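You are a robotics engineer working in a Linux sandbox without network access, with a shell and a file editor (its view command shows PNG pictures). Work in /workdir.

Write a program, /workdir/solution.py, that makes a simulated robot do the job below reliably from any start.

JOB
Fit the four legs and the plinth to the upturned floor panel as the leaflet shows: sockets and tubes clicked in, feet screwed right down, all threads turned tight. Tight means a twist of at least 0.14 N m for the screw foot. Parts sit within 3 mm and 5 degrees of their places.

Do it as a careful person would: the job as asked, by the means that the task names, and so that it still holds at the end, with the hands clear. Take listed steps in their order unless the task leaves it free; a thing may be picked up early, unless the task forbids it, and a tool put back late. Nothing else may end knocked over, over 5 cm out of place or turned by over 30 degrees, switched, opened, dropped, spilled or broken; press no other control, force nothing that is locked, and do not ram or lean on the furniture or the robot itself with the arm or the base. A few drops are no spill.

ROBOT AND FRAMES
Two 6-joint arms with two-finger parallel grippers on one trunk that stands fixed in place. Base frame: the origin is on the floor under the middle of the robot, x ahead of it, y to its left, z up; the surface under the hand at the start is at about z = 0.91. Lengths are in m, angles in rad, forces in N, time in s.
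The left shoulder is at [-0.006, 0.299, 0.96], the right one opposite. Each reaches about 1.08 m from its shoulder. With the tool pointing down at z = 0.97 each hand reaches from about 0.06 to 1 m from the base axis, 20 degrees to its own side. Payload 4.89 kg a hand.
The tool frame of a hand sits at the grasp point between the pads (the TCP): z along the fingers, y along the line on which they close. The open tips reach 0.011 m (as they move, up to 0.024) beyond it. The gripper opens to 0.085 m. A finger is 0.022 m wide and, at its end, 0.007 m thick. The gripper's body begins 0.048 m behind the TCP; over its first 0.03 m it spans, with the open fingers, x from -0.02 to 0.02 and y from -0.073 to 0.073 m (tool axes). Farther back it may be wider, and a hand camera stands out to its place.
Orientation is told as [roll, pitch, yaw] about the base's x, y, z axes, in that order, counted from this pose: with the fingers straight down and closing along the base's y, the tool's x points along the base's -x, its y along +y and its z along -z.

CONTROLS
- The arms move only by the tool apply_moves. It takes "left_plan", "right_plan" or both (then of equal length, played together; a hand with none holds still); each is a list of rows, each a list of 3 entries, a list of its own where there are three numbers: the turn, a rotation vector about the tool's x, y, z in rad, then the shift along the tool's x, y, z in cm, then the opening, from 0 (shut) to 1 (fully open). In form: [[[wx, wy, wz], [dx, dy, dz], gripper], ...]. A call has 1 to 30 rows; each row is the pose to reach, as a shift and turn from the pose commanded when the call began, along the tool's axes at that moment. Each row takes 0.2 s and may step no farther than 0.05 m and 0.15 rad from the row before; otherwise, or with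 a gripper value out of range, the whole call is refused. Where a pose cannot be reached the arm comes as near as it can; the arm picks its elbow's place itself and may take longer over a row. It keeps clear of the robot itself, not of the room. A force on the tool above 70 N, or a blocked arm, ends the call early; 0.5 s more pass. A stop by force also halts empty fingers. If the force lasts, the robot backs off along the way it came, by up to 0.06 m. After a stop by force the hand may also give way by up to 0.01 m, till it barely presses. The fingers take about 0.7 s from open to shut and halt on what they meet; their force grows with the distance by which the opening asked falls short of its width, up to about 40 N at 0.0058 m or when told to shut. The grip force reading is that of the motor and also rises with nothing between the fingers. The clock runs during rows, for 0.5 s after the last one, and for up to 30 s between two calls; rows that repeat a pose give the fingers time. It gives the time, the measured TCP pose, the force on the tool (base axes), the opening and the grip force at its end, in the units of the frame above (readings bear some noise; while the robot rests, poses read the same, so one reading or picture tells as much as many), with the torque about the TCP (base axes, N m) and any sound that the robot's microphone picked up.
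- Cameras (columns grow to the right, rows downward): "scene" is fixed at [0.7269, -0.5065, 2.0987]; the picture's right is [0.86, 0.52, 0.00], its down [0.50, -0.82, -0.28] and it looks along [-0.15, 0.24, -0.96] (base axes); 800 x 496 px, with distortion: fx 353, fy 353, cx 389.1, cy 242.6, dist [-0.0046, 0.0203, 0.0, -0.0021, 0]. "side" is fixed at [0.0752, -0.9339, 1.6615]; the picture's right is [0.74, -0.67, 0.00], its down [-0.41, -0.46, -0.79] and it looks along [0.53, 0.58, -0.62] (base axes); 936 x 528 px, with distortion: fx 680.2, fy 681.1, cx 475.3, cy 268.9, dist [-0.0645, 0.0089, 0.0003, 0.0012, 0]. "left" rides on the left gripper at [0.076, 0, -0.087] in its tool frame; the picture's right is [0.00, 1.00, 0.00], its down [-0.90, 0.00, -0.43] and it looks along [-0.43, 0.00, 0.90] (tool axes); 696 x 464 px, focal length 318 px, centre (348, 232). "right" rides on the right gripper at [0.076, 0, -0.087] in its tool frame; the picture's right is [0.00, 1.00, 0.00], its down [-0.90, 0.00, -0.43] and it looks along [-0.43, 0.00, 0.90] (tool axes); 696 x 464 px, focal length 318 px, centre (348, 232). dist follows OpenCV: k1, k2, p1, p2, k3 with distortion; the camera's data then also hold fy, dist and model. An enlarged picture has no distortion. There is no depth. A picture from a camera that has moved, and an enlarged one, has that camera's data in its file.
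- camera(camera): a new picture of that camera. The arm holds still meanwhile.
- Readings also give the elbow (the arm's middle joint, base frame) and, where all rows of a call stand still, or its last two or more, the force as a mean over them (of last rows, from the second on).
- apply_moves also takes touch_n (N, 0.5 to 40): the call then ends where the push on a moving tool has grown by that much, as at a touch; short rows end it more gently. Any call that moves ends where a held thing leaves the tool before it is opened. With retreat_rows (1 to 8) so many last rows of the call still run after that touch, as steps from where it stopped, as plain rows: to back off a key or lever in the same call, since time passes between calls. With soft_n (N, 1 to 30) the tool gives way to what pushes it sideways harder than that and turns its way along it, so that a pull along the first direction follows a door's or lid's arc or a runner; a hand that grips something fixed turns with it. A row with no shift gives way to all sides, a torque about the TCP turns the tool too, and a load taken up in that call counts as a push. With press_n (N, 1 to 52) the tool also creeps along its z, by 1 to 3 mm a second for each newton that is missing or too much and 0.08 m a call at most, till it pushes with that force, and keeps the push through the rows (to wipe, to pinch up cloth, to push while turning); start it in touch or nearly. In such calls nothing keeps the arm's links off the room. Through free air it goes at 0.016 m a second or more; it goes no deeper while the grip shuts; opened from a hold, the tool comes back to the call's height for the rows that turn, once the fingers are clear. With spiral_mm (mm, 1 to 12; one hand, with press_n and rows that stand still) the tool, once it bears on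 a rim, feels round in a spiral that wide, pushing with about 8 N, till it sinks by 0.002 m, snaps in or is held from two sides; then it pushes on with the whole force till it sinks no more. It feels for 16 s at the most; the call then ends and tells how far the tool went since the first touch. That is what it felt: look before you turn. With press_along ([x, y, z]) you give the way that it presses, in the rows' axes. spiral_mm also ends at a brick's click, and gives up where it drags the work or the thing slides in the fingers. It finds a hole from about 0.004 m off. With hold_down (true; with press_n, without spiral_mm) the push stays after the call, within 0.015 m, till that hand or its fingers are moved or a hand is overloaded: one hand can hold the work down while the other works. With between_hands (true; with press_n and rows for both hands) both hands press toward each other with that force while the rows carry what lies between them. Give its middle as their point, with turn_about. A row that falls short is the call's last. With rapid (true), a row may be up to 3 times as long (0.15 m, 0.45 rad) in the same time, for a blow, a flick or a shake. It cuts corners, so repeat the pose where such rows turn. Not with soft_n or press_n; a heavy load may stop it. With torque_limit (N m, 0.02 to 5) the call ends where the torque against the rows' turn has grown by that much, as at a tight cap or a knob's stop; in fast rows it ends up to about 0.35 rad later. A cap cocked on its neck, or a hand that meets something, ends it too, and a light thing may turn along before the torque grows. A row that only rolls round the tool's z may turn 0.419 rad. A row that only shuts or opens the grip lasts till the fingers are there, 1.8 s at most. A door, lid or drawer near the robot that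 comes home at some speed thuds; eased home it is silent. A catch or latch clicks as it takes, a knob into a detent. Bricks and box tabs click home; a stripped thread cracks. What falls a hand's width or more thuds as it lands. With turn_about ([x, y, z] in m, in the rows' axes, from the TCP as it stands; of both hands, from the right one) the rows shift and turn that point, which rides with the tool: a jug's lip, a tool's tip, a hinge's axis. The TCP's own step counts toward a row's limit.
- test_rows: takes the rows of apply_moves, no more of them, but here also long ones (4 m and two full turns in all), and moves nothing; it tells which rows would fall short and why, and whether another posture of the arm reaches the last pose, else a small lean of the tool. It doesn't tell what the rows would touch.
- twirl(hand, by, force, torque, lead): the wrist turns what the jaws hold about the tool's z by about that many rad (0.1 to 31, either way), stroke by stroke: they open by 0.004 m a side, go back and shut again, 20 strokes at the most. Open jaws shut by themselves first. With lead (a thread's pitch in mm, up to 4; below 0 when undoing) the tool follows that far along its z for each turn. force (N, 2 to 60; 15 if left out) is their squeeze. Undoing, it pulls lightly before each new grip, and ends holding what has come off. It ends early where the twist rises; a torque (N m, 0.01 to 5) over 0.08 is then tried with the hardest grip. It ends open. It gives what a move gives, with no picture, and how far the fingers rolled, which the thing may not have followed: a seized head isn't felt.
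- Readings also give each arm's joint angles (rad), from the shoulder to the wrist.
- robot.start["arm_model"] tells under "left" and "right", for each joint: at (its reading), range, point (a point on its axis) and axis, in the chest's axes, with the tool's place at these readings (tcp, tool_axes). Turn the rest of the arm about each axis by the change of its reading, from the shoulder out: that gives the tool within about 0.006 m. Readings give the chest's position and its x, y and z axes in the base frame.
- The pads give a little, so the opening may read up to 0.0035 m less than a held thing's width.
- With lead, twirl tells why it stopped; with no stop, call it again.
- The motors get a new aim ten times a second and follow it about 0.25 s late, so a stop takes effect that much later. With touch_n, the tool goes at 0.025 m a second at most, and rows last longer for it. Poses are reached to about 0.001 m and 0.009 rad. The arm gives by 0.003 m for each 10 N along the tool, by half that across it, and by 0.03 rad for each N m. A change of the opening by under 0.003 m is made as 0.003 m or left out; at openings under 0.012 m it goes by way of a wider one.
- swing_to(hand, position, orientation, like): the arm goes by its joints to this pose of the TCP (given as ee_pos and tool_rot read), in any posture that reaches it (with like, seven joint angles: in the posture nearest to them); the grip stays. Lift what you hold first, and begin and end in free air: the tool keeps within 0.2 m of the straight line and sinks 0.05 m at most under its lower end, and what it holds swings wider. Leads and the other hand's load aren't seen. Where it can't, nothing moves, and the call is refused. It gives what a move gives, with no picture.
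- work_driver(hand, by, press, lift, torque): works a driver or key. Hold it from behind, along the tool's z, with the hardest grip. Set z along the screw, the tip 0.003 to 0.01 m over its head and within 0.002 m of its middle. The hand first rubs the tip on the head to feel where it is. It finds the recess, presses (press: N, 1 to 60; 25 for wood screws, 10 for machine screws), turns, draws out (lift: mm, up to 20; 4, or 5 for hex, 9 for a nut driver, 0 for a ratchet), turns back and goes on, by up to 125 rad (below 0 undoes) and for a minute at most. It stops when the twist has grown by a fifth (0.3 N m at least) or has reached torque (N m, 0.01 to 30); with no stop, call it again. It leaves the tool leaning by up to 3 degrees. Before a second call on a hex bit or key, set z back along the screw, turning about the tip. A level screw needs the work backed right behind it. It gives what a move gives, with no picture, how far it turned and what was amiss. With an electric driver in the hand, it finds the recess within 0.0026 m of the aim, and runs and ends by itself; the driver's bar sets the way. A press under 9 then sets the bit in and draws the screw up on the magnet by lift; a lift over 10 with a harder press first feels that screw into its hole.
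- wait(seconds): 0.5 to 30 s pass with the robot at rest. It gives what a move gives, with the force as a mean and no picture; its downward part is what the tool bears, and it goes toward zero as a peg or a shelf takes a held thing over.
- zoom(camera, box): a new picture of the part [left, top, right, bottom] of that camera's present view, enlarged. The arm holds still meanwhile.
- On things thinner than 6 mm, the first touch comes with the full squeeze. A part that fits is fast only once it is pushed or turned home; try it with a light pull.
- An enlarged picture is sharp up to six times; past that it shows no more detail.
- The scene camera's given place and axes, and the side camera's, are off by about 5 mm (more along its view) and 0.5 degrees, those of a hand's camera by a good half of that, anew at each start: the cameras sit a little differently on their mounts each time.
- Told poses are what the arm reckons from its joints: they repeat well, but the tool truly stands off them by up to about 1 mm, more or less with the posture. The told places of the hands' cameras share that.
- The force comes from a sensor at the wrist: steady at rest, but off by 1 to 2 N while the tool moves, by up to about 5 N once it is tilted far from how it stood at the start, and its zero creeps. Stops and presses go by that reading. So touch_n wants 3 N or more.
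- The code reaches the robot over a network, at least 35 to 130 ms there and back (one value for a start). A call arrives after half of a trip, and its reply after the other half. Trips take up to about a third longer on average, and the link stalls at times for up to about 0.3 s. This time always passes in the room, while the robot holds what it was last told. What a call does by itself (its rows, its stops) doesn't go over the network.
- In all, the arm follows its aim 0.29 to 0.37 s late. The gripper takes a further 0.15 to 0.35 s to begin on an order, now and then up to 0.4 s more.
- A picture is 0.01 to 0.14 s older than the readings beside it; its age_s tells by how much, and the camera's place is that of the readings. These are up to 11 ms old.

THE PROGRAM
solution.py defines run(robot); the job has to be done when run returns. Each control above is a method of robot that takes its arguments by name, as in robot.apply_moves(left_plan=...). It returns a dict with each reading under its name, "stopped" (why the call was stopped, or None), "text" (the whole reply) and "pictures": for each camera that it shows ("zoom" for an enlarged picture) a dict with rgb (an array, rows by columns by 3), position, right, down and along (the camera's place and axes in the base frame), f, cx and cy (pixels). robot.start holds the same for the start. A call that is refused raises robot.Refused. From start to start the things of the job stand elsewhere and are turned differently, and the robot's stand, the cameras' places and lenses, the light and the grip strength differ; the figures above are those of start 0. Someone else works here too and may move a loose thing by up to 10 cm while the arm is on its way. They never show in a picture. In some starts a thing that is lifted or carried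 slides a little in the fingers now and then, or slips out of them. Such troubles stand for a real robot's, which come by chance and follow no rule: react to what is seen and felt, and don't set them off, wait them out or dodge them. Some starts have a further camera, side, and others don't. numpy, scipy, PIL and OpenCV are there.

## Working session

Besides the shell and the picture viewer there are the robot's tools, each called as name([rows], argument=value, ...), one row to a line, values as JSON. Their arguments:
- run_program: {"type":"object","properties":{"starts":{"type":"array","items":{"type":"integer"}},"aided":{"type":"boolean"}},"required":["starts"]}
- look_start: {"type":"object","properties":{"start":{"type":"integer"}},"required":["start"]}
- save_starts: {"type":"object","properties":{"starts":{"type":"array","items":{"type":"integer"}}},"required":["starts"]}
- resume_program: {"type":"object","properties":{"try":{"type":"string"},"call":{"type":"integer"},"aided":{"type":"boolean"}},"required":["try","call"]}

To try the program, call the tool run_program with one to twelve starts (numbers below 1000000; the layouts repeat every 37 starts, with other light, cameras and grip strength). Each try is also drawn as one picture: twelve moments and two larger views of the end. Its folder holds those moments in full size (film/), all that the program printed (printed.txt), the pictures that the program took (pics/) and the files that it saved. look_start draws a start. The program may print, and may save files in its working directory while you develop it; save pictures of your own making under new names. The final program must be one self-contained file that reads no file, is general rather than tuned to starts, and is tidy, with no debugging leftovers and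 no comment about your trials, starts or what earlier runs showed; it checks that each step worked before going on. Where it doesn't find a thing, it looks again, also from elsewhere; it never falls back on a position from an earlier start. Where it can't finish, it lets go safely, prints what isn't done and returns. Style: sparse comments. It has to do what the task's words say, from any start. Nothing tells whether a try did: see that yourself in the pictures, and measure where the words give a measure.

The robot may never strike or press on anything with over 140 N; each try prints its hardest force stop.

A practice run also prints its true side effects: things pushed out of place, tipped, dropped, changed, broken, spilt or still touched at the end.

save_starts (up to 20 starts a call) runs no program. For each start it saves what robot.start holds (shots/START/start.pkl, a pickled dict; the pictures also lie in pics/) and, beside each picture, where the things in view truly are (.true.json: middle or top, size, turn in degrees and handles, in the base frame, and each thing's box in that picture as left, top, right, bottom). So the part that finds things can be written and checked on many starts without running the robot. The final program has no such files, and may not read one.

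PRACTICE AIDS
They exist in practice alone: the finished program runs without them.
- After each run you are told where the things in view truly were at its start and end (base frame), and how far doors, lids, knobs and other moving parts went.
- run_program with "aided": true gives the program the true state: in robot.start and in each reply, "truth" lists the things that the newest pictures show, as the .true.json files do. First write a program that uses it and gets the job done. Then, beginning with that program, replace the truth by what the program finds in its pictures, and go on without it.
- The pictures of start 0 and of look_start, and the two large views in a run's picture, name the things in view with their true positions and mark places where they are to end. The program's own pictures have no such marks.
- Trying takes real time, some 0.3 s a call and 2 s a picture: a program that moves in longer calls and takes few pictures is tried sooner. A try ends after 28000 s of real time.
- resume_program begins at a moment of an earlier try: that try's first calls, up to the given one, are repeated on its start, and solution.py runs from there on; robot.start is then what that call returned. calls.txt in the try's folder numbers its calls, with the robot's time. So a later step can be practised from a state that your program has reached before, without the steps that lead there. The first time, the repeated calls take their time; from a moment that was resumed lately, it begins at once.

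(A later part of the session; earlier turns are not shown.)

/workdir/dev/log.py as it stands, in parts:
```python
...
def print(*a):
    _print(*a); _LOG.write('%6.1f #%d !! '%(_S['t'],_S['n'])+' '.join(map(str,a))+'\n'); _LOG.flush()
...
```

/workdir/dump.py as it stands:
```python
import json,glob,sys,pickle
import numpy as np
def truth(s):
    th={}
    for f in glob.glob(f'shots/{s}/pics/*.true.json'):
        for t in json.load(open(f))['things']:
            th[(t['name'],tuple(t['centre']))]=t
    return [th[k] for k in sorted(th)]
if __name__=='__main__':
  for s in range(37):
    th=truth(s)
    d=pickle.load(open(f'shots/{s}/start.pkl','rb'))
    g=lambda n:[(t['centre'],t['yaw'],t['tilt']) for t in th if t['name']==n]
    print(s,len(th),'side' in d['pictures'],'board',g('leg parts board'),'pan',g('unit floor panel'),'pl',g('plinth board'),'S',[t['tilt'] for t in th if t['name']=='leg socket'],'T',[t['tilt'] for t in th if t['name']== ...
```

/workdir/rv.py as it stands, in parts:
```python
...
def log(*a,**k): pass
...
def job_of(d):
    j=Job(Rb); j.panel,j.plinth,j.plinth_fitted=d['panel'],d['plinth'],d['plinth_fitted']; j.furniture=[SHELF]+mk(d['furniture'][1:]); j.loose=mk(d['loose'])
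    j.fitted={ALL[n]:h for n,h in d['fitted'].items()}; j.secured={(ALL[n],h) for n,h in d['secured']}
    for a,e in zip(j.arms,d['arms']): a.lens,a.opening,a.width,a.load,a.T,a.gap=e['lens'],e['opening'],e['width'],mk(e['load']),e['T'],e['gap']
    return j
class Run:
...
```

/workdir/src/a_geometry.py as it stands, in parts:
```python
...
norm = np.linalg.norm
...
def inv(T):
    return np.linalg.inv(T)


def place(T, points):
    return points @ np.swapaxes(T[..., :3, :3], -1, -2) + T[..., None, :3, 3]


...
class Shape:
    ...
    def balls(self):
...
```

```bash
cd /workdir; cat runs/018_start11/log.txt | cut -c1-170 | grep -v -E ' (nip|press|panel|before|in hand|TEXT heard|turned|lowered)' | head -150
```

```text
  79.3 #48 p22 listed [0.79, -0.43, 0.94] found=[('socket', np.float64(1.76)), ('socket', np.float64(1.75)), ('tube', np.float64(1.72)), ('tube', np.float64(1.56)), ('foo
  79.3 #48 p22 listed [0.79, 0.33, 0.94] found=[('socket', np.float64(1.79)), ('socket', np.float64(1.76)), ('socket', np.float64(1.75)), ('socket', np.float64(1.55)), ('
 104.7 #52 p24 inspect socket 0.82 [-0.83, -0.02, 0.04] ERR [0.8, 0.4, 0.3] tilt 23.6/26
 104.7 #52 p24 plan 0.62 23.6 0.0 [42.0, 0.0, 16.0, 0.0]
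 114.9 #56 p25 gripped 42.9
 130.1 #63 p27 target 0.53 [0.25, 0.34, -0.03] PERR [0.2, 0.2]
 151.3 #75 p29 inspect socket 0.85 [0.6, -0.35, -0.58] ERR [0.8, -0.3, -1.0] tilt 24.5/25
 151.3 #75 p29 plan 0.62 24.5 0.0 [42.0, 0.0, 16.0, 0.0]
 159.1 #79 p30 gripped 42.1
 175.1 #85 p32 target 0.72 [-0.07, 0.38, 0.21] PERR [0.2, -0.4]
 197.5 #97 p34 inspect socket 0.87 [-0.13, -0.09, 1.33] ERR [0.1, 0.1, 0.2] tilt 2.2/0
 197.5 #97 p34 plan 0.4 2.23 0.0 [42.0, 0.0, 16.0, 0.0]
 204.2 #101 p35 gripped 42.1
 222.6 #108 p37 target 0.66 [0.43, 0.0, 0.03] PERR [-0.9, 0.2]
 243.0 #120 p39 inspect socket 0.84 [-0.56, 0.37, 0.43] ERR [1.3, -0.5, -0.7] tilt 1.3/0
 243.0 #120 p39 plan 0.35 1.25 0.0 [42.0, 0.0, 16.0, 0.0]
 251.7 #124 p40 gripped 42.9
 268.0 #130 p42 target 0.63 [0.16, -0.5, -0.09] PERR [-0.6, -0.7]
 291.1 #142 p44 inspect tube 0.91 [-0.77, 0.35, -0.36] ERR [-0.4, 0.2, -0.0] tilt 89.8/90
 291.1 #142 p44 plan 1.32 30.2 61.6 [109.4, 11.2, 20.0, 0.1]
 300.5 #146 p45 gripped 32.4
 317.5 #153 p47 target 0.86 [-0.47, -1.49, -0.97] PERR [0.5, 0.9]
 342.7 #165 p49 inspect tube 0.81 [-0.79, -0.38, -0.21] ERR [0.2, -0.6, 0.5] tilt 89.2/90
 342.7 #165 p49 plan 1.63 0.52 -89.6 [93.0, -11.9, 16.0, 0.1]
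 350.5 #169 p50 gripped 31.2
 363.7 #173 p50 TEXT right hand out of reach, approached as far as the arm can: row 5 (row 5: the arm would meet the other arm; short by 0.016 m and 0.0 rad)
 364.6 #174 p50 TEXT right hand out of reach, approached as far as the arm can: row 1 (row 1: the arm would meet the other arm; short by 0.03 m and 0.0 rad)
 365.6 #175 p50 TEXT right hand out of reach, approached as far as the arm can: row 1 (row 1: the arm would meet the other arm; short by 0.03 m and 0.0 rad)
 365.6 #175 !! Trying again: the right hand did not get to its place.
 405.9 #193 p54 listed [0.81, -0.13, 0.95] found=[('tube', np.float64(1.72)), ('tube', np.float64(1.44)), ('tube', np.float64(1.15)), ('foot', np.float64(1.85)), ('foot',
 418.8 #197 p56 inspect tube 0.76 [-5.9, -4.3, 1.0] ERR [-0.3, -0.3, 0.6] tilt 89.7/90
 418.8 #197 p56 plan 2.11 29.3 60.4 [59.9, 10.2, 20.0, -0.5]
 426.7 #201 p57 gripped 31.6
 442.6 #207 p59 target 0.18 [-3.2, -0.2, 0.4] PERR [26.8, 6.7]
 458.3 #216 p63 target 0.74 [-0.72, 1.59, -0.52] PERR [1.4, -1.9]
 483.8 #228 p65 inspect tube 0.91 [-0.25, -0.23, -0.13] ERR [-0.0, -0.2, 0.6] tilt 89.8/90
 483.8 #228 p65 plan 1.15 0.69 -90.4 [90.5, -13.2, 20.0, -0.2]
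 492.6 #232 p66 gripped 31.6
 506.8 #238 p68 target 0.76 [1.17, 1.04, -1.04] PERR [-0.4, -1.4]
 532.4 #250 p70 inspect tube 0.88 [-0.36, -0.38, -0.61] ERR [0.2, 1.2, 1.2] tilt 90.0/90
 532.4 #250 p70 plan 1.3 28.6 61.4 [93.4, 14.1, 20.0, -0.5]
 542.4 #254 p71 gripped 31.6
 558.7 #261 p73 target 0.77 [1.57, 0.03, -0.61] PERR [0.1, 0.1]
 584.6 #274 p75 inspect foot 0.9 [-0.29, 2.79, -1.07] ERR [0.3, 0.6, -0.5] tilt 0.3/0
 584.6 #274 p75 plan 0.87 15.0 15.0 [43.0, 0.0, 16.0, 0.0]
 592.7 #278 p76 gripped 48.4
 594.8 #280 p76 STOP stopped in row 1 (left hand): the held thing left the tool; the commanded pose is now the measured one
 594.8 #280 !! Trying again: the left hand was stopped on its way: stopped in row 1 (left hand): the held thing left the tool; the commanded pose is now the measured one.
 606.1 #290 p80 listed [0.93, 0.35, 1.01] found=[('foot', np.float64(1.89)), ('foot', np.float64(1.81)), ('foot', np.float64(1.73)), ('foot', np.float64(0.95))]
 613.2 #294 p82 inspect foot 0.9 [-0.09, 0.15, -0.29] ERR [0.4, -0.4, -0.2] tilt 0.2/0
 613.2 #294 p82 plan 0.86 15.2 15.0 [43.0, 0.0, 16.0, 0.0]
 620.9 #298 p83 gripped 48.4
 635.9 #304 p85 target 0.66 [-0.43, -0.93, -1.2] PERR [1.4, 0.6]
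 650.6 #313 p87 target 0.73 [-1.1, -0.1, 8.7] PERR [1.0, -0.2]
 650.6 #313 p87 stroke 3.0 24.0 9.3
 768.5 #367 p87 twist 0.06
 773.5 #372 p89 target 0.75 [-0.57, -0.4, -0.04] PERR [0.8, 0.2]
 773.5 #372 p89 tighten 1.95 24.0 60.0 holder=left
 791.2 #379 p89 held turn [0.28, -0.12, 0.89] stopped=stopped in row 3 (right hand): the torqu
 797.2 #385 p89 twist 0.24
 813.8 #393 p91 target 0.75 [-0.85, -0.34, -0.23] PERR [1.2, 0.3]
 826.0 #398 p93 inspect foot 0.86 [-0.65, -1.09, 0.6] ERR [-0.4, 0.4, 0.1] tilt 0.6/0
 826.0 #398 p93 plan 0.58 0.64 0.0 [40.0, 0.0, 16.0, 0.0]
 834.5 #402 p94 gripped 48.0
 852.3 #409 p96 target 0.69 [-0.81, 2.26, 0.27] PERR [0.8, -1.8]
 872.7 #420 p98 target 0.66 [-0.9, 0.6, 8.0] PERR [-0.2, -0.9]
 872.7 #420 p98 stroke 5.6 0.26 9.3
 942.2 #456 p98 twist 0.08
 949.2 #461 p100 target 0.69 [-0.73, 0.78, -0.56] PERR [0.4, -0.9]
 949.2 #461 p100 tighten 1.2 36.0 75.0 holder=right
 973.5 #469 p100 held turn [0.48, -0.1, 0.82] stopped=stopped in row 3 (left hand): the torque
 980.7 #476 p100 twist 0.25
 995.9 #484 p102 target 0.68 [-0.66, 0.77, -0.88] PERR [0.2, -1.1]
1002.9 #488 p104 inspect foot 0.69 [0.4, 1.2, 3.6] ERR [-4.0, 10.3, 32.4] tilt 144.0/0
1002.9 #488 p104 plan 4.2 53.9 -95.4 [39.5, -19.5, 20.0, 0.6]
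1010.7 #491 !! Trying again: a foot is not where it was.
1021.1 #500 p109 listed [0.9, -0.3, 0.98] found=[('foot', np.float64(1.74)), ('foot', np.float64(1.73))]
1034.3 #504 p111 inspect foot 0.81 [-0.71, 0.68, 1.16] ERR [-1.5, 2.1, 0.8] tilt 7.1/0
1034.3 #504 p111 plan 0.87 7.9 15.0 [46.0, 0.0, 16.0, 0.0]
1042.8 #508 p112 gripped 48.4
1059.3 #514 p114 target 0.69 [0.96, 1.41, 0.03] PERR [-1.3, -1.3]
1075.5 #523 p116 target 0.67 [1.7, 0.8, 8.0] PERR [-1.6, -0.3]
1075.5 #523 p116 stroke 5.7 0.26 9.3
1150.3 #565 p116 twist 0.04
1157.0 #570 p118 target 0.68 [2.29, 1.14, -1.17] PERR [-2.2, -0.6]
1157.0 #570 p118 tighten 5.7 0.26 60.0 holder=left
1182.6 #579 p118 held turn [0.23, -0.11, 0.9] stopped=stopped in row 2 (right hand): the torqu
1191.3 #588 p118 twist 0.32
1206.5 #597 p120 target 0.63 [1.29, 0.78, -0.83] PERR [-1.6, -0.2]
1209.9 #598 !! Trying again: no free way for the left hand.
1220.9 #603 p122 inspect foot 0.91 [-0.34, -0.41, -0.16] ERR [0.9, 0.1, 1.2] tilt 179.7/180
1220.9 #603 p122 plan 2.74 61.7 118.5 [15.4, 11.2, 20.0, -0.2]
1229.5 #607 p123 gripped 36.7
1229.5 #607 !! Trying again: a foot was not gripped.
1242.0 #617 p127 listed [1.03, 0.23, 0.94] found=[('foot', np.float64(1.91))]
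1249.5 #621 p129 inspect foot 0.91 [-0.14, -0.34, 0.18] ERR [0.2, -0.9, 1.3] tilt 179.8/180
1249.5 #621 p129 plan 3.6 55.6 124.4 [13.9, 13.8, 20.0, -0.5]
1258.7 #625 p130 gripped 36.3
1258.7 #625 !! Trying again: a foot was not gripped.
1271.0 #635 p134 listed [1.03, 0.23, 0.94] found=[('foot', np.float64(1.89))]
1278.3 #639 p136 inspect foot 0.91 [0.17, 0.4, -1.29] ERR [0.6, 0.4, 0.6] tilt 179.5/180
1278.3 #639 p136 plan 4.3 55.3 124.8 [13.7, 14.9, 20.0, -0.5]
1286.2 #643 p137 gripped 35.9
1286.2 #643 !! Trying again: a foot was not gripped.
1298.5 #653 p141 listed [1.03, 0.23, 0.94] found=[('foot', np.float64(1.9))]
1306.3 #657 p143 inspect foot 0.91 [0.04, -0.06, -0.42] ERR [0.4, -0.2, -0.0] tilt 179.8/180
1306.3 #657 p143 plan 5.6 59.5 120.6 [14.6, 8.2, 20.0, -0.7]
1315.3 #661 p144 gripped 35.5
1349.7 #677 p148 listed [0.72, -0.05, 0.95] found=[('foot', np.float64(1.72))]
1357.5 #681 p150 inspect foot 0.8 [-0.08, -0.82, 0.23] ERR [-0.1, 0.3, 0.3] tilt 68.7/70
1357.5 #681 p150 plan 1.02 6.1 62.6 [48.1, 7.7, 20.0, 0.1]
1365.9 #685 p151 gripped 48.8
1380.0 #691 p153 target 0.62 [1.43, 0.14, -0.81] PERR [-0.7, 0.5]
1387.2 #695 !! Traceback (most recent call last):
  File "solution.py", line 1657, in run
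    try: _run(_Rb(robot))
         ~~~~^^^^^^^^^^^^
  File "solution.py", line 1590, in run
    job.fit_all(shape)
    ~~~~~~~~~~~^^^^^^^
  File "solution.py", line 1583, in fit_all
    self.persist(lambda: self.advance(shape), lambda: all((shape, h) in self.secured for h in range(len(HOLES))), 14)
    ~~~~~~~~~~~~^^^^^^^^^^^^^^^^^^^^^^^^^^^^^^^^^^^^^^^^^^^^^^^^^^^^^^^^^^^^^^^^^^^^^^^^^^^^^^^^^^^^^^^^^^^^^^^^^^^^^
  File "solution.py", line 1568, in persist
    raise Mishap('too many tries')
<run_path>.Mishap: too many tries

1387.2 #695 !! end t=1387 calls 695 pics 153 cpu 87
```

```bash
cd /workdir; cat > t_meet.py <<'E'
from rv import *
import re
for name in ('018_start0','018_start8','018_start11','018_start4'):
    r=Run(name); seen=set()
    meets=[int(re.search(r'#(\d+)',l).group(1)) for l in open(r.dir+'/log.txt') if 'meet the other' in l]
    def gaps(n):
        j=job_of(r.states[n]); a,b=j.arms
        ha,la=a.balls(a.T,a.gap); hb,lb=b.balls(b.T,b.gap)
        A=np.r_[ha,la];B=np.r_[hb,lb]
        d=norm(A[:,None,:3]-B[:,:3],axis=2)-A[:,None,3]-B[:,3]
        i,k=np.unravel_index(d.argmin(),d.shape)
        nm=lambda i,h,arm: 'hand%s r%.3f'%(place(inv(arm.T),h[i:i+1,:3])[0].round(3).tolist(),h[i,3]) if i<len(h) else 'link%d'%(i-len(h))
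        return round(d.min(),4),nm(i,ha,a),nm(k,hb,b)
    for n in meets:
        if n in r.states:
            g=gaps(n)
            if g[1:] not in seen or len(seen)<3: print(name,n,'MEET',g); seen.add(g[1:])
    al=sorted((gaps(n),n) for n in r.states if n not in meets and n<(min(meets) if meets and name!='018_start11' else 1e9))
    last=None;c=0
    for g,n in al:
        if g[1:]!=last and c<6: print(name,n,'ok',g); c+=1
        last=g[1:]
E
python t_meet.py; python rv.py 018_start0 36 37 >/dev/null; cp pics/m.png pics/m0.png; python rv.py 018_start8 36 37 40 41
```

```text
018_start0 112 MEET (np.float64(0.0215), 'hand[0.0, 0.0, -0.27] r0.046', 'link4')
018_start0 113 MEET (np.float64(0.0204), 'hand[-0.0, -0.0, -0.27] r0.046', 'link4')
018_start0 114 MEET (np.float64(0.0205), 'hand[0.0, -0.0, -0.27] r0.046', 'link4')
018_start0 94 ok (np.float64(0.0191), 'hand[0.009, -0.051, -0.03] r0.010', 'hand[0.009, 0.031, 0.018] r0.002')
018_start0 84 ok (np.float64(0.0193), 'hand[0.009, -0.051, -0.072] r0.011', 'hand[0.009, 0.031, 0.018] r0.002')
018_start0 60 ok (np.float64(0.0233), 'hand[0.0, -0.048, 0.009] r0.002', 'hand[0.009, 0.043, -0.027] r0.010')
018_start0 68 ok (np.float64(0.0257), 'hand[-0.009, -0.048, 0.009] r0.002', 'hand[0.009, 0.054, -0.072] r0.011')
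018_start0 64 ok (np.float64(0.0263), 'hand[0.009, -0.065, -0.039] r0.010', 'hand[0.082, 0.008, -0.096] r0.028')
018_start0 93 ok (np.float64(0.0264), 'hand[0.009, -0.043, -0.027] r0.010', 'hand[0.009, 0.031, 0.018] r0.002')
018_start8 109 MEET (np.float64(0.0308), 'hand[0.082, -0.008, -0.096] r0.028', 'hand[0.009, 0.031, 0.018] r0.002')
018_start8 122 MEET (np.float64(-0.0006), 'link4', 'hand[0.0, 0.0, -0.27] r0.046')
018_start8 123 MEET (np.float64(-0.0004), 'link4', 'hand[0.0, 0.0, -0.27] r0.046')
018_start8 124 MEET (np.float64(-0.0004), 'link4', 'hand[0.0, 0.0, -0.27] r0.046')
018_start8 125 MEET (np.float64(-0.0006), 'link4', 'hand[0.0, 0.0, -0.27] r0.046')
018_start8 126 MEET (np.float64(-0.0004), 'link4', 'hand[0.0, 0.0, -0.27] r0.046')
018_start8 127 MEET (np.float64(-0.0004), 'link4', 'hand[0.0, 0.0, -0.27] r0.046')
018_start8 128 MEET (np.float64(-0.0004), 'link4', 'hand[0.0, 0.0, -0.27] r0.046')
018_start8 129 MEET (np.float64(-0.0004), 'link4', 'hand[0.0, 0.0, -0.27] r0.046')
018_start8 130 MEET (np.float64(-0.0006), 'link4', 'hand[0.0, 0.0, -0.27] r0.046')
018_start8 131 MEET (np.float64(-0.0006), 'link4', 'hand[0.0, 0.0, -0.27] r0.046')
018_start8 132 MEET (np.float64(-0.0006), 'link4', 'hand[0.0, 0.0, -0.27] r0.046')
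018_start8 133 MEET (np.float64(-0.0006), 'link4', 'hand[0.0, 0.0, -0.27] r0.046')
018_start8 134 MEET (np.float64(-0.0006), 'link4', 'hand[0.0, 0.0, -0.27] r0.046')
018_start8 135 MEET (np.float64(-0.0006), 'link4', 'hand[0.0, 0.0, -0.27] r0.046')
018_start8 136 MEET (np.float64(-0.0006), 'link4', 'hand[0.0, 0.0, -0.27] r0.046')
018_start8 137 MEET (np.float64(-0.0006), 'link4', 'hand[0.0, 0.0, -0.27] r0.046')
018_start8 138 MEET (np.float64(-0.0006), 'link4', 'hand[0.0, 0.0, -0.27] r0.046')
018_start8 139 MEET (np.float64(-0.0007), 'link4', 'hand[0.0, 0.0, -0.27] r0.046')
018_start8 140 MEET (np.float64(-0.0006), 'link4', 'hand[0.0, 0.0, -0.27] r0.046')
018_start8 141 MEET (np.float64(-0.0007), 'link4', 'hand[0.0, 0.0, -0.27] r0.046')
018_start8 142 MEET (np.float64(-0.0006), 'link4', 'hand[0.0, 0.0, -0.27] r0.046')
018_start8 143 MEET (np.float64(-0.0006), 'link4', 'hand[0.0, 0.0, -0.27] r0.046')
018_start8 144 MEET (np.float64(-0.0006), 'link4', 'hand[0.0, 0.0, -0.27] r0.046')
018_start8 145 MEET (np.float64(-0.0006), 'link4', 'hand[0.0, 0.0, -0.27] r0.046')
018_start8 146 MEET (np.float64(-0.0007), 'link4', 'hand[0.0, 0.0, -0.27] r0.046')
018_start8 147 MEET (np.float64(-0.0007), 'link4', 'hand[0.0, 0.0, -0.27] r0.046')
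018_start8 148 MEET (np.float64(-0.0006), 'link4', 'hand[0.0, 0.0, -0.27] r0.046')
018_start8 149 MEET (np.float64(-0.0007), 'link4', 'hand[0.0, 0.0, -0.27] r0.046')
018_start8 150 MEET (np.float64(-0.0006), 'link4', 'hand[0.0, 0.0, -0.27] r0.046')
018_start8 151 MEET (np.float64(-0.0007), 'link4', 'hand[0.0, 0.0, -0.27] r0.046')
018_start8 152 MEET (np.float64(-0.0006), 'link4', 'hand[0.0, 0.0, -0.27] r0.046')
018_start8 153 MEET (np.float64(-0.0006), 'link4', 'hand[0.0, 0.0, -0.27] r0.046')
018_start8 154 MEET (np.float64(-0.0006), 'link4', 'hand[0.0, 0.0, -0.27] r0.046')
018_start8 155 MEET (np.float64(-0.0006), 'link4', 'hand[0.0, 0.0, -0.27] r0.046')
018_start8 156 MEET (np.float64(-0.0007), 'link4', 'hand[0.0, 0.0, -0.27] r0.046')
018_start8 157 MEET (np.float64(-0.0006), 'link4', 'hand[0.0, 0.0, -0.27] r0.046')
018_start8 158 MEET (np.float64(-0.0006), 'link4', 'hand[0.0, 0.0, -0.27] r0.046')
018_start8 159 MEET (np.float64(-0.0006), 'link4', 'hand[0.0, 0.0, -0.27] r0.046')
018_start8 160 MEET (np.float64(-0.0006), 'link4', 'hand[0.0, 0.0, -0.27] r0.046')
018_start8 161 MEET (np.float64(-0.0006), 'link4', 'hand[0.0, 0.0, -0.27] r0.046')
018_start8 162 MEET (np.float64(-0.0006), 'link4', 'hand[0.0, 0.0, -0.27] r0.046')
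018_start8 163 MEET (np.float64(-0.0006), 'link4', 'hand[0.0, 0.0, -0.27] r0.046')
018_start8 164 MEET (np.float64(-0.0006), 'link4', 'hand[0.0, 0.0, -0.27] r0.046')
018_start8 165 MEET (np.float64(-0.0006), 'link4', 'hand[0.0, 0.0, -0.27] r0.046')
018_start8 166 MEET (np.float64(-0.0006), 'link4', 'hand[0.0, 0.0, -0.27] r0.046')
018_start8 167 MEET (np.float64(-0.0006), 'link4', 'hand[0.0, 0.0, -0.27] r0.046')
018_start8 168 MEET (np.float64(-0.0007), 'link4', 'hand[0.0, 0.0, -0.27] r0.046')
018_start8 169 MEET (np.float64(-0.0006), 'link4', 'hand[0.0, 0.0, -0.27] r0.046')
018_start8 170 MEET (np.float64(-0.0006), 'link4', 'hand[0.0, 0.0, -0.27] r0.046')
018_start8 171 MEET (np.float64(-0.0006), 'link4', 'hand[0.0, 0.0, -0.27] r0.046')
018_start8 172 MEET (np.float64(-0.0007), 'link4', 'hand[0.0, 0.0, -0.27] r0.046')
018_start8 173 MEET (np.float64(-0.0006), 'link4', 'hand[0.0, 0.0, -0.27] r0.046')
018_start8 174 MEET (np.float64(-0.0006), 'link4', 'hand[0.0, 0.0, -0.27] r0.046')
018_start8 175 MEET (np.float64(-0.0006), 'link4', 'hand[0.0, 0.0, -0.27] r0.046')
018_start8 91 ok (np.float64(0.0165), 'hand[0.009, -0.051, -0.03] r0.010', 'hand[0.009, 0.031, 0.018] r0.002')
018_start8 87 ok (np.float64(0.0239), 'hand[0.009, -0.043, -0.027] r0.010', 'hand[0.009, 0.031, 0.018] r0.002')
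018_start8 92 ok (np.float64(0.0242), 'hand[0.082, -0.008, -0.096] r0.028', 'hand[0.082, -0.008, -0.096] r0.028')
018_start8 89 ok (np.float64(0.0244), 'hand[0.009, -0.043, -0.027] r0.010', 'hand[0.009, 0.031, 0.018] r0.002')
018_start8 84 ok (np.float64(0.0279), 'hand[0.082, -0.008, -0.096] r0.028', 'hand[0.082, -0.008, -0.096] r0.028')
018_start8 86 ok (np.float64(0.0284), 'hand[0.009, -0.043, -0.027] r0.010', 'hand[0.009, 0.031, 0.018] r0.002')
018_start11 173 MEET (np.float64(0.0297), 'link5', 'hand[-0.0, 0.0, -0.245] r0.046')
018_start11 174 MEET (np.float64(0.0306), 'link5', 'hand[0.0, -0.0, -0.245] r0.046')
018_start11 175 MEET (np.float64(0.0304), 'link5', 'hand[0.0, -0.0, -0.245] r0.046')
018_start11 468 ok (np.float64(0.0116), 'hand[0.009, -0.029, 0.02] r0.002', 'hand[-0.013, -0.02, -0.034] r0.006')
018_start11 476 ok (np.float64(0.0117), 'hand[0.009, -0.036, 0.017] r0.002', 'hand[-0.013, -0.016, -0.044] r0.006')
018_start11 471 ok (np.float64(0.0118), 'hand[0.009, -0.029, 0.02] r0.002', 'hand[-0.013, -0.02, -0.034] r0.006')
018_start11 467 ok (np.float64(0.0118), 'hand[0.009, -0.037, 0.016] r0.002', 'hand[-0.013, -0.016, -0.044] r0.006')
018_start11 472 ok (np.float64(0.012), 'hand[0.009, -0.029, 0.02] r0.002', 'hand[-0.013, -0.02, -0.034] r0.006')
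018_start11 477 ok (np.float64(0.0129), 'hand[0.009, -0.043, 0.011] r0.002', 'hand[-0.009, -0.01, -0.061] r0.013')
018_start4 396 ok (np.float64(0.0108), 'hand[-0.009, -0.01, -0.061] r0.013', 'hand[0.009, -0.038, 0.016] r0.002')
018_start4 408 ok (np.float64(0.0116), 'hand[-0.009, -0.01, -0.061] r0.013', 'hand[0.009, -0.036, 0.017] r0.002')
018_start4 399 ok (np.float64(0.0125), 'hand[-0.009, -0.01, -0.061] r0.013', 'hand[0.009, -0.029, 0.02] r0.002')
018_start4 400 ok (np.float64(0.0125), 'hand[-0.009, -0.01, -0.061] r0.013', 'hand[0.009, -0.03, 0.02] r0.002')
018_start4 403 ok (np.float64(0.0128), 'hand[-0.009, -0.01, -0.061] r0.013', 'hand[0.009, -0.029, 0.02] r0.002')
018_start4 404 ok (np.float64(0.0129), 'hand[-0.009, -0.01, -0.061] r0.013', 'hand[0.009, -0.03, 0.02] r0.002')
```

View /workdir/pics/m.png

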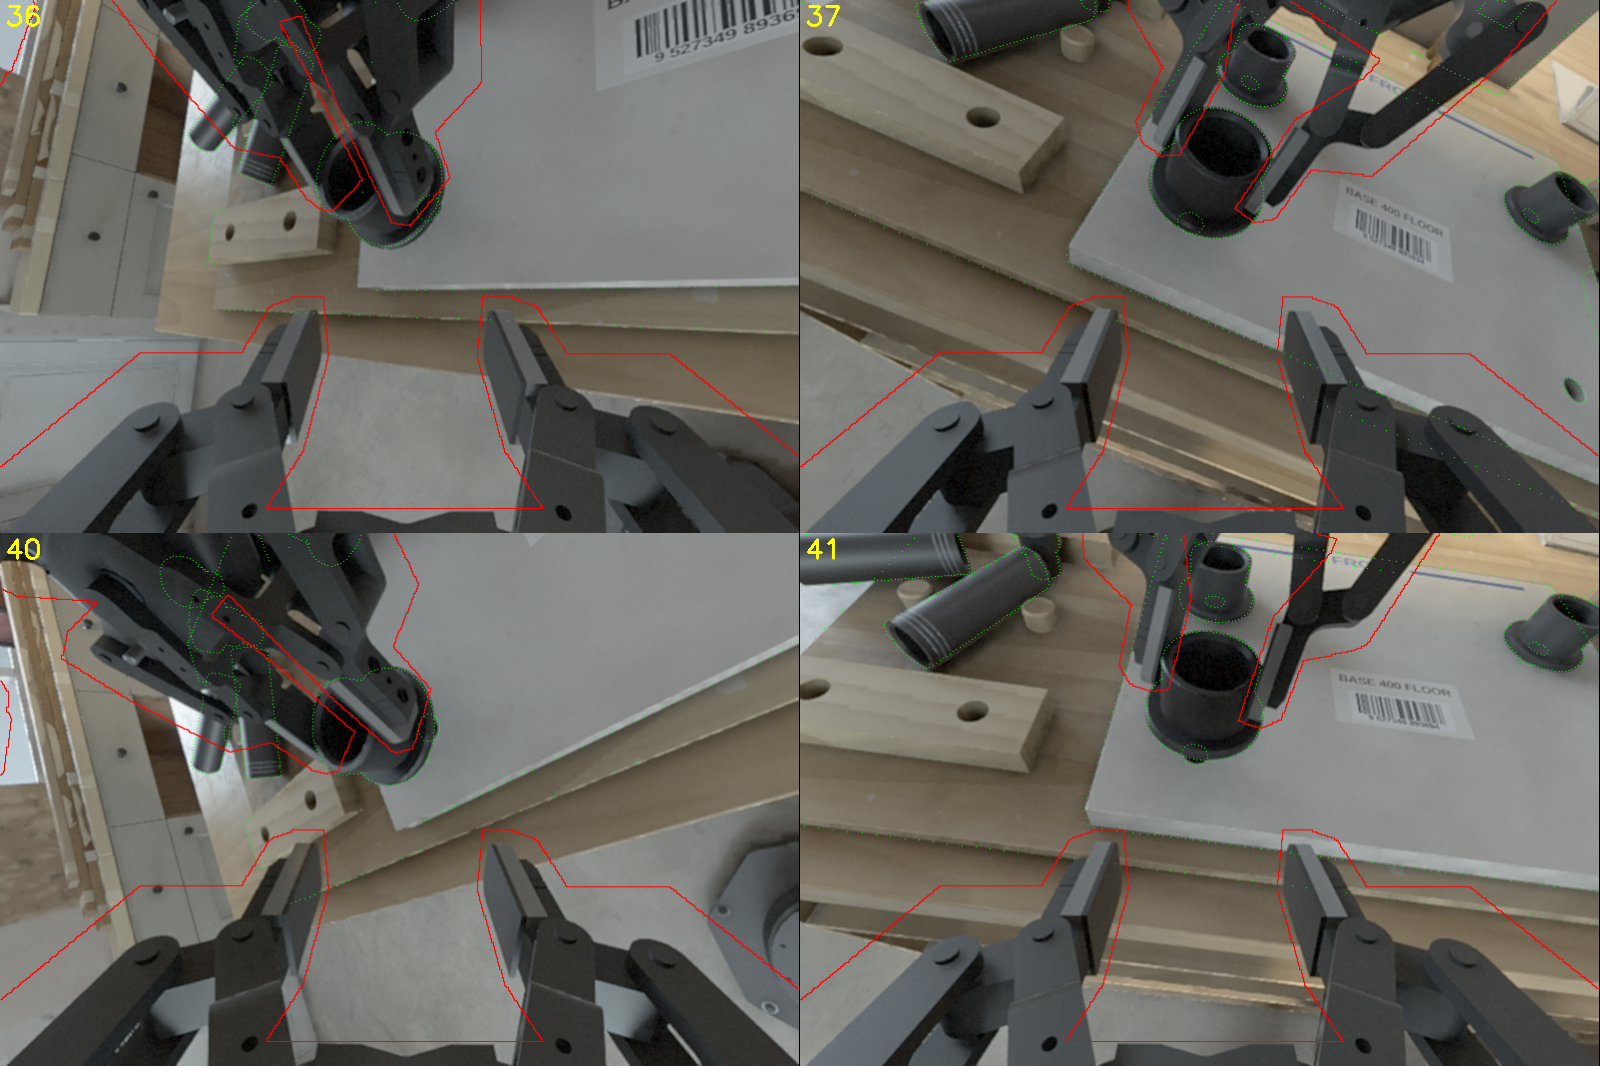

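```bash
cd /workdir; cat > t_when.py <<'E'
from rv import *
r=Run(sys.argv[1]); last={}
for k,e in r.pics.items():
    for t in e['truth']:
        n=t['name']
        if any(w in n for w in sys.argv[2].split(',')):
            c=np.array(t['centre'])
            if n in last and norm(c-last[n])>.003: print('pic',k,'call',e['n'],n,(1e3*(c-last[n])).round(1))
            last[n]=c
E
python t_when.py 018_start11 panel,board,tray,stand; sed -n 172,200p runs/018_start11/calls.txt | cut -c1-200; python rv.py 018_start11 50 51 55 56 57 58
```

```text
pic 51 call 186 unit floor panel [-27.  -7.   0.]
pic 51 call 186 leg parts board [-27.  -7.   0.]
172 361.9 s apply_moves
173 363.7 s apply_moves
174 364.6 s apply_moves
175 365.6 s apply_moves
176 368.3 s apply_moves
177 370.7 s apply_moves
178 375.7 s apply_moves
179 377.0 s apply_moves
180 381.4 s apply_moves
181 384.1 s apply_moves
182 385.5 s apply_moves
183 386.8 s apply_moves
184 391.6 s apply_moves
185 395.3 s apply_moves
186 395.4 s camera
187 397.3 s apply_moves
188 397.3 s camera
189 398.9 s apply_moves
190 399.0 s camera
191 403.8 s apply_moves
192 405.9 s apply_moves
193 406.0 s camera
194 416.5 s apply_moves
195 416.6 s camera
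196 418.8 s apply_moves
197 418.8 s camera
198 422.3 s apply_moves
199 422.4 s camera
200 425.2 s apply_moves
```

View /workdir/pics/m.png

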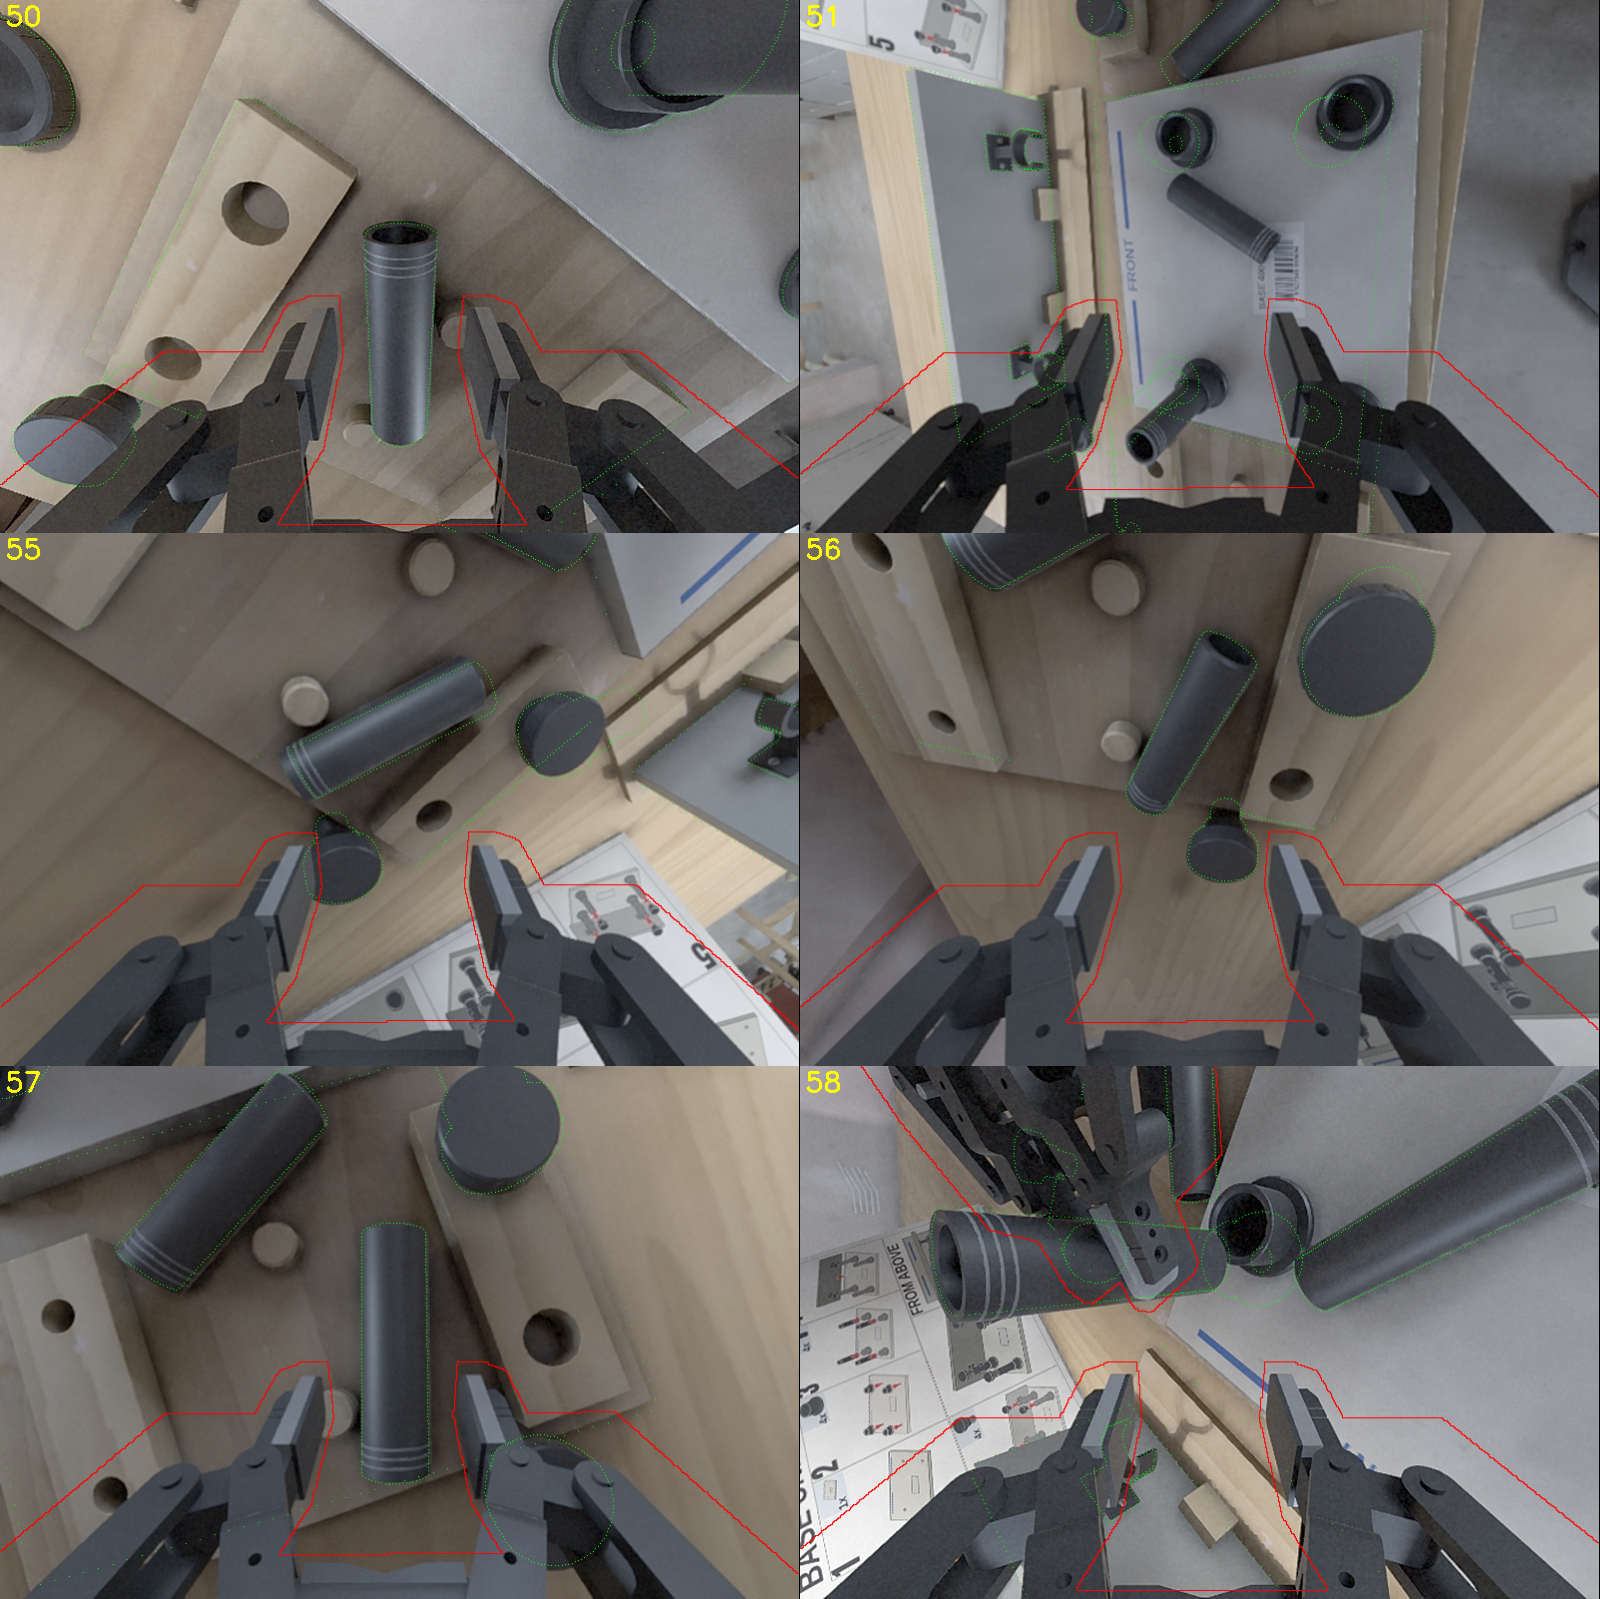

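```bash
cd /workdir; cat ed.py; cat t_plan2.py | head -40; cat dev/e10.py | head -70; cat > t_pl.py <<'E'
from dump import truth
import numpy as np
for s in range(37):
    T={t['name']:t for t in truth(s)}
    if s==0: print({k:v for k,v in T.items() if 'plinth' in k or 'stand' in k})
    p=[v for k,v in T.items() if 'plinth' in k]; pa=T['unit floor panel']
    print(s,np.round(pa['centre'][:2],2),round(pa.get('turn',0)),[(v['name'][:12],np.round(v['centre'],3).tolist(),v.get('turn'),v.get('tilt')) for v in p])
E
python t_pl.py 2>&1 | cut -c1-700
```

```text
def sub(p,*pairs):
    p='/workdir/src/'+p; s=open(p).read()
    for a,b in pairs:
        if isinstance(a,tuple):
            i=s.index(a[0]); j=s.index(a[1],i) if a[1] else len(s); s=s[:i]+b+s[j:]
        else:
            assert a in s,a; s=s.replace(a,b)
    open(p,'w').write(s)
from t_plan import *
import off
def cell2(s):
    d=pickle.load(open(f'pics/cell{s}.pkl','rb')); c=Fitter(Rb); c.panel=d['panel']; c.plinth=d['plinth']
    c.furniture+=[Body(LEAFLET,d['leaflet']),Body(TRAY,d['tray'])]; c.loose=[Body(SH[n],T) for n,T in d['loose']]; return c
def top(c,mark,size=500,half=.14):
    im=np.full((size,size,3),255,np.uint8); m=mark.middle
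    for b in c.bodies():
        if b.shape.name=='shelf': continue
        for pc in b.shape.pieces:
            P=place(b.T,pc); uv=(np.c_[-(P[:,1]-m[1]),-(P[:,0]-m[0])]/half+1)*size/2
            cv2.polylines(im,[cv2.convexHull(uv.astype(np.int32))],True,(0,0,255) if b is mark else (0,0,0) if b.shape.tone=='dark' else (200,150,0),1)
    e=place(mark.T,np.array([[0,0,mark.shape.height]]))[0]; cv2.circle(im,tuple(((np.array([-(e[1]-m[1]),-(e[0]-m[0])])/half+1)*size/2).astype(int).tolist()),5,(0,0,255),-1)
    return im
if __name__=='__main__':
  ims=[]
  for s in (1,3,4,8,17,7,11,23):
    c=cell2(s)
    for shape in PARTS:
        if shape is FOOT: c.plinth_fitted=True
        for _ in range(4):
            keep=list(c.loose)
            try: part,arm,hole=c.choose(shape)
            except Mishap as m: c.loose=keep; part=[b for b in keep if b.shape is shape][0]; hole=None
            if hole is None:
                arm=c.arm_for(part.middle); G,cost=grips(shape); T=part.T@SPINS@G[:,None]; ok=(T[...,2,2]<-.35)
                r=np.full(ok.shape,-1.); r[ok]=np.minimum(c.room(arm,T[ok],WIDTH[shape]+.018,[part]),c.room(arm,T[ok],WIDTH[shape],[part]))
                r2=np.full(ok.shape,-1.); r2[ok]=np.minimum(c.room(arm,T[ok],WIDTH[shape]+.008,[part]),c.room(arm,T[ok],WIDTH[shape],[part]))
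                beta=np.round(np.degrees(np.arctan2(-G[:,0,2],-G[:,2,2])))
                print(s,shape.name,part.middle.round(3),part.T[:3,2].round(2),{int(b):(round(1e3*r[beta==b].max(),1),round(1e3*r2[beta==b].max(),1)) for b in np.unique(beta) if r[beta==b].max()>-.01})
                ims.append(top(c,part))
            c.loose.remove(part); c.fitted[shape].add(hole if hole is not None else min({0,1,2,3}-c.fitted[shape]))
  mont(ims,4,size=(400,400))
def both(b,T,n=None,step=0.04,g=None,**k):
    pl={}; paths={}
    for h in T: b.cmd[h]=b.pose(h) if not getattr(b,'keep',0) else b.cmd[h]
    n=n or max(len(path(h,*b.cmd[h],*T[h],step=step)[0]) for h in T)
    for h in T:
        p0,Ra=b.cmd[h]; p1,Rb=T[h]; w=Rot.from_matrix(Ra.T@Rb).as_rotvec()
        if g is not None: b.g[h]=g
        pl[h+'_plan']=[[(w*t).tolist(),(100*t*Ra.T@(p1-p0)).tolist(),b.g[h]] for t in np.arange(1,n+1)/n]
        b.cmd[h]=T[h]
    b.last=b.r.apply_moves(**pl,**k)
def run(robot):
    b=Bot(robot)
    pl=things(robot.start,'plinth board')[0]; pa=things(robot.start,'unit floor panel')[0]
    def tr():
        r=robot.camera(camera='scene')
        print('   truth',[(t['name'],t['centre'],t['yaw'],t['tilt']) for t in r['truth'] if 'plinth' in t['name']])
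    def show(t): b.show(t,'left'); b.show(t,'right')
    y=np.radians(pl['yaw']); L=np.array([np.cos(y),np.sin(y),0]); N=np.cross(EZ,L)
    c=np.array(pl['centre'])+(0.0255-0.054)*N; c[2]=0.919+0.0705
    l=np.radians(45); z=np.sin(l)*N-np.cos(l)*EZ; R=frame(z,L)
    P={'left':c-0.13*L-0.004*z,'right':c+0.13*L-0.004*z}
    print(R,[ik(h,P[h],R) for h in P])
    for h in P:
        b.move(h,P[h]-0.08*z+0.05*EZ,R,g=0.75); b.cmd[h]=b.pose(h)
    both(b,{h:(P[h]-0.05*z,R) for h in P}); robot.camera(camera='left')
    both(b,{h:(P[h],R) for h in P},touch_n=6); show('at'); b.keep=1
    both(b,{h:(P[h],R) for h in P},g=0); show('shut'); tr()
    both(b,{h:(P[h]+0.04*EZ,R) for h in P},step=0.008); show('up'); tr()
    both(b,{h:(P[h]+0.09*EZ,R) for h in P},step=0.02)
    G={h:np.array([pa['centre'][0]+0.045,pa['centre'][1]+s*0.13,1.08])-0.004*z for h,s in (('left',1),('right',-1))}
    both(b,{h:(G[h],rv(EZ*(-np.pi/2-y))@R) for h in P},step=0.02); show('over'); tr()
    robot.wait(seconds=20); tr(); robot.camera(camera='left'); robot.camera(camera='right'); robot.camera(camera='side')
{'plinth board': {'name': 'plinth board', 'centre': [0.852, -0.024, 0.991], 'size': [0.4, 0.083, 0.145], 'yaw': -83.0, 'tilt': 0, 'foot_top_z': [0.919, 1.064], 'box': [187, 406, 399, 464]}}
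0 [ 0.57 -0.05] 0 [('plinth board', [0.852, -0.024, 0.991], None, 0)]
1 [0.64 0.  ] 0 [('plinth board', [0.904, 0.055, 0.991], None, 0)]
2 [ 0.74 -0.05] 0 [('plinth board', [0.967, -0.037, 0.991], None, 0)]
3 [ 0.64 -0.02] 0 [('plinth board', [0.877, 0.099, 0.991], None, 0)]
4 [ 0.58 -0.05] 0 [('plinth board', [0.841, -0.012, 0.991], None, 0)]
5 [ 0.64 -0.15] 0 [('plinth board', [0.898, -0.151, 0.991], None, 0)]
6 [0.64 0.  ] 0 [('plinth board', [0.933, 0.015, 0.991], None, 0)]
7 [ 0.59 -0.1 ] 0 [('plinth board', [0.866, 0.079, 0.991], None, 0)]
8 [0.64 0.  ] 0 [('plinth board', [0.987, 0.027, 0.982], None, 0)]
9 [ 0.64 -0.1 ] 0 [('plinth board', [0.889, -0.06, 0.991], None, 0)]
10 [0.69 0.  ] 0 [('plinth board', [0.921, 0.007, 0.991], None, 0)]
11 [ 0.79 -0.05] 0 [('plinth board', [1.02, -0.05, 0.991], None, 0)]
12 [ 0.59 -0.1 ] 0 [('plinth board', [0.835, -0.077, 0.991], None, 0)]
13 [ 0.69 -0.04] 0 [('plinth board', [0.945, -0.008, 0.991], None, 0)]
14 [ 0.64 -0.05] 0 [('plinth board', [0.892, 0.061, 0.991], None, 0)]
15 [ 0.73 -0.06] 0 [('plinth board', [0.985, 0.001, 0.991], None, 0)]
16 [ 0.64 -0.1 ] 0 [('plinth board', [0.919, -0.097, 0.992], None, 0)]
17 [ 0.73 -0.07] 0 [('plinth board', [1.002, 0.044, 0.991], None, 0)]
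18 [ 0.58 -0.04] 0 [('plinth board', [0.859, 0.014, 0.991], None, 0)]
19 [ 0.64 -0.1 ] 0 [('plinth board', [0.896, -0.073, 0.991], None, 0)]
20 [ 0.73 -0.15] 0 [('plinth board', [1.005, -0.099, 0.991], None, 0)]
21 [ 0.69 -0.04] 0 [('plinth board', [0.92, -0.014, 0.991], None, 0)]
22 [ 0.64 -0.05] 0 [('plinth board', [0.917, -0.007, 0.991], None, 0)]
23 [ 0.74 -0.15] 0 [('plinth board', [1.003, -0.153, 0.991], None, 0)]
24 [0.64 0.05] 0 [('plinth board', [0.92, 0.059, 0.991], None, 0)]
25 [ 0.68 -0.01] 0 [('plinth board', [0.922, 0.157, 0.991], None, 0)]
26 [ 0.79 -0.05] 0 [('plinth board', [1.02, -0.05, 0.991], None, 0)]
27 [ 0.58 -0.05] 0 [('plinth board', [0.869, -0.035, 0.991], None, 0)]
28 [ 0.79 -0.15] 0 [('plinth board', [1.047, -0.129, 0.991], None, 0)]
29 [0.63 0.01] 0 [('plinth board', [0.893, 0.068, 0.991], None, 0)]
30 [ 0.68 -0.11] 0 [('plinth board', [1.088, -0.121, 0.947], None, 42)]
31 [0.64 0.04] 0 [('plinth board', [0.893, 0.059, 0.991], None, 0)]
32 [ 0.58 -0.05] 0 [('plinth board', [0.866, -0.037, 0.991], None, 0)]
33 [ 0.68 -0.06] 0 [('plinth board', [0.944, -0.024, 0.991], None, 0)]
34 [ 0.74 -0.05] 0 [('plinth board', [1.015, -0.035, 0.991], None, 0)]
35 [ 0.69 -0.1 ] 0 [('plinth board', [0.947, -0.041, 0.991], None, 0)]
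36 [ 0.64 -0.05] 0 [('plinth board', [0.874, 0.015, 0.991], None, 0)]
```

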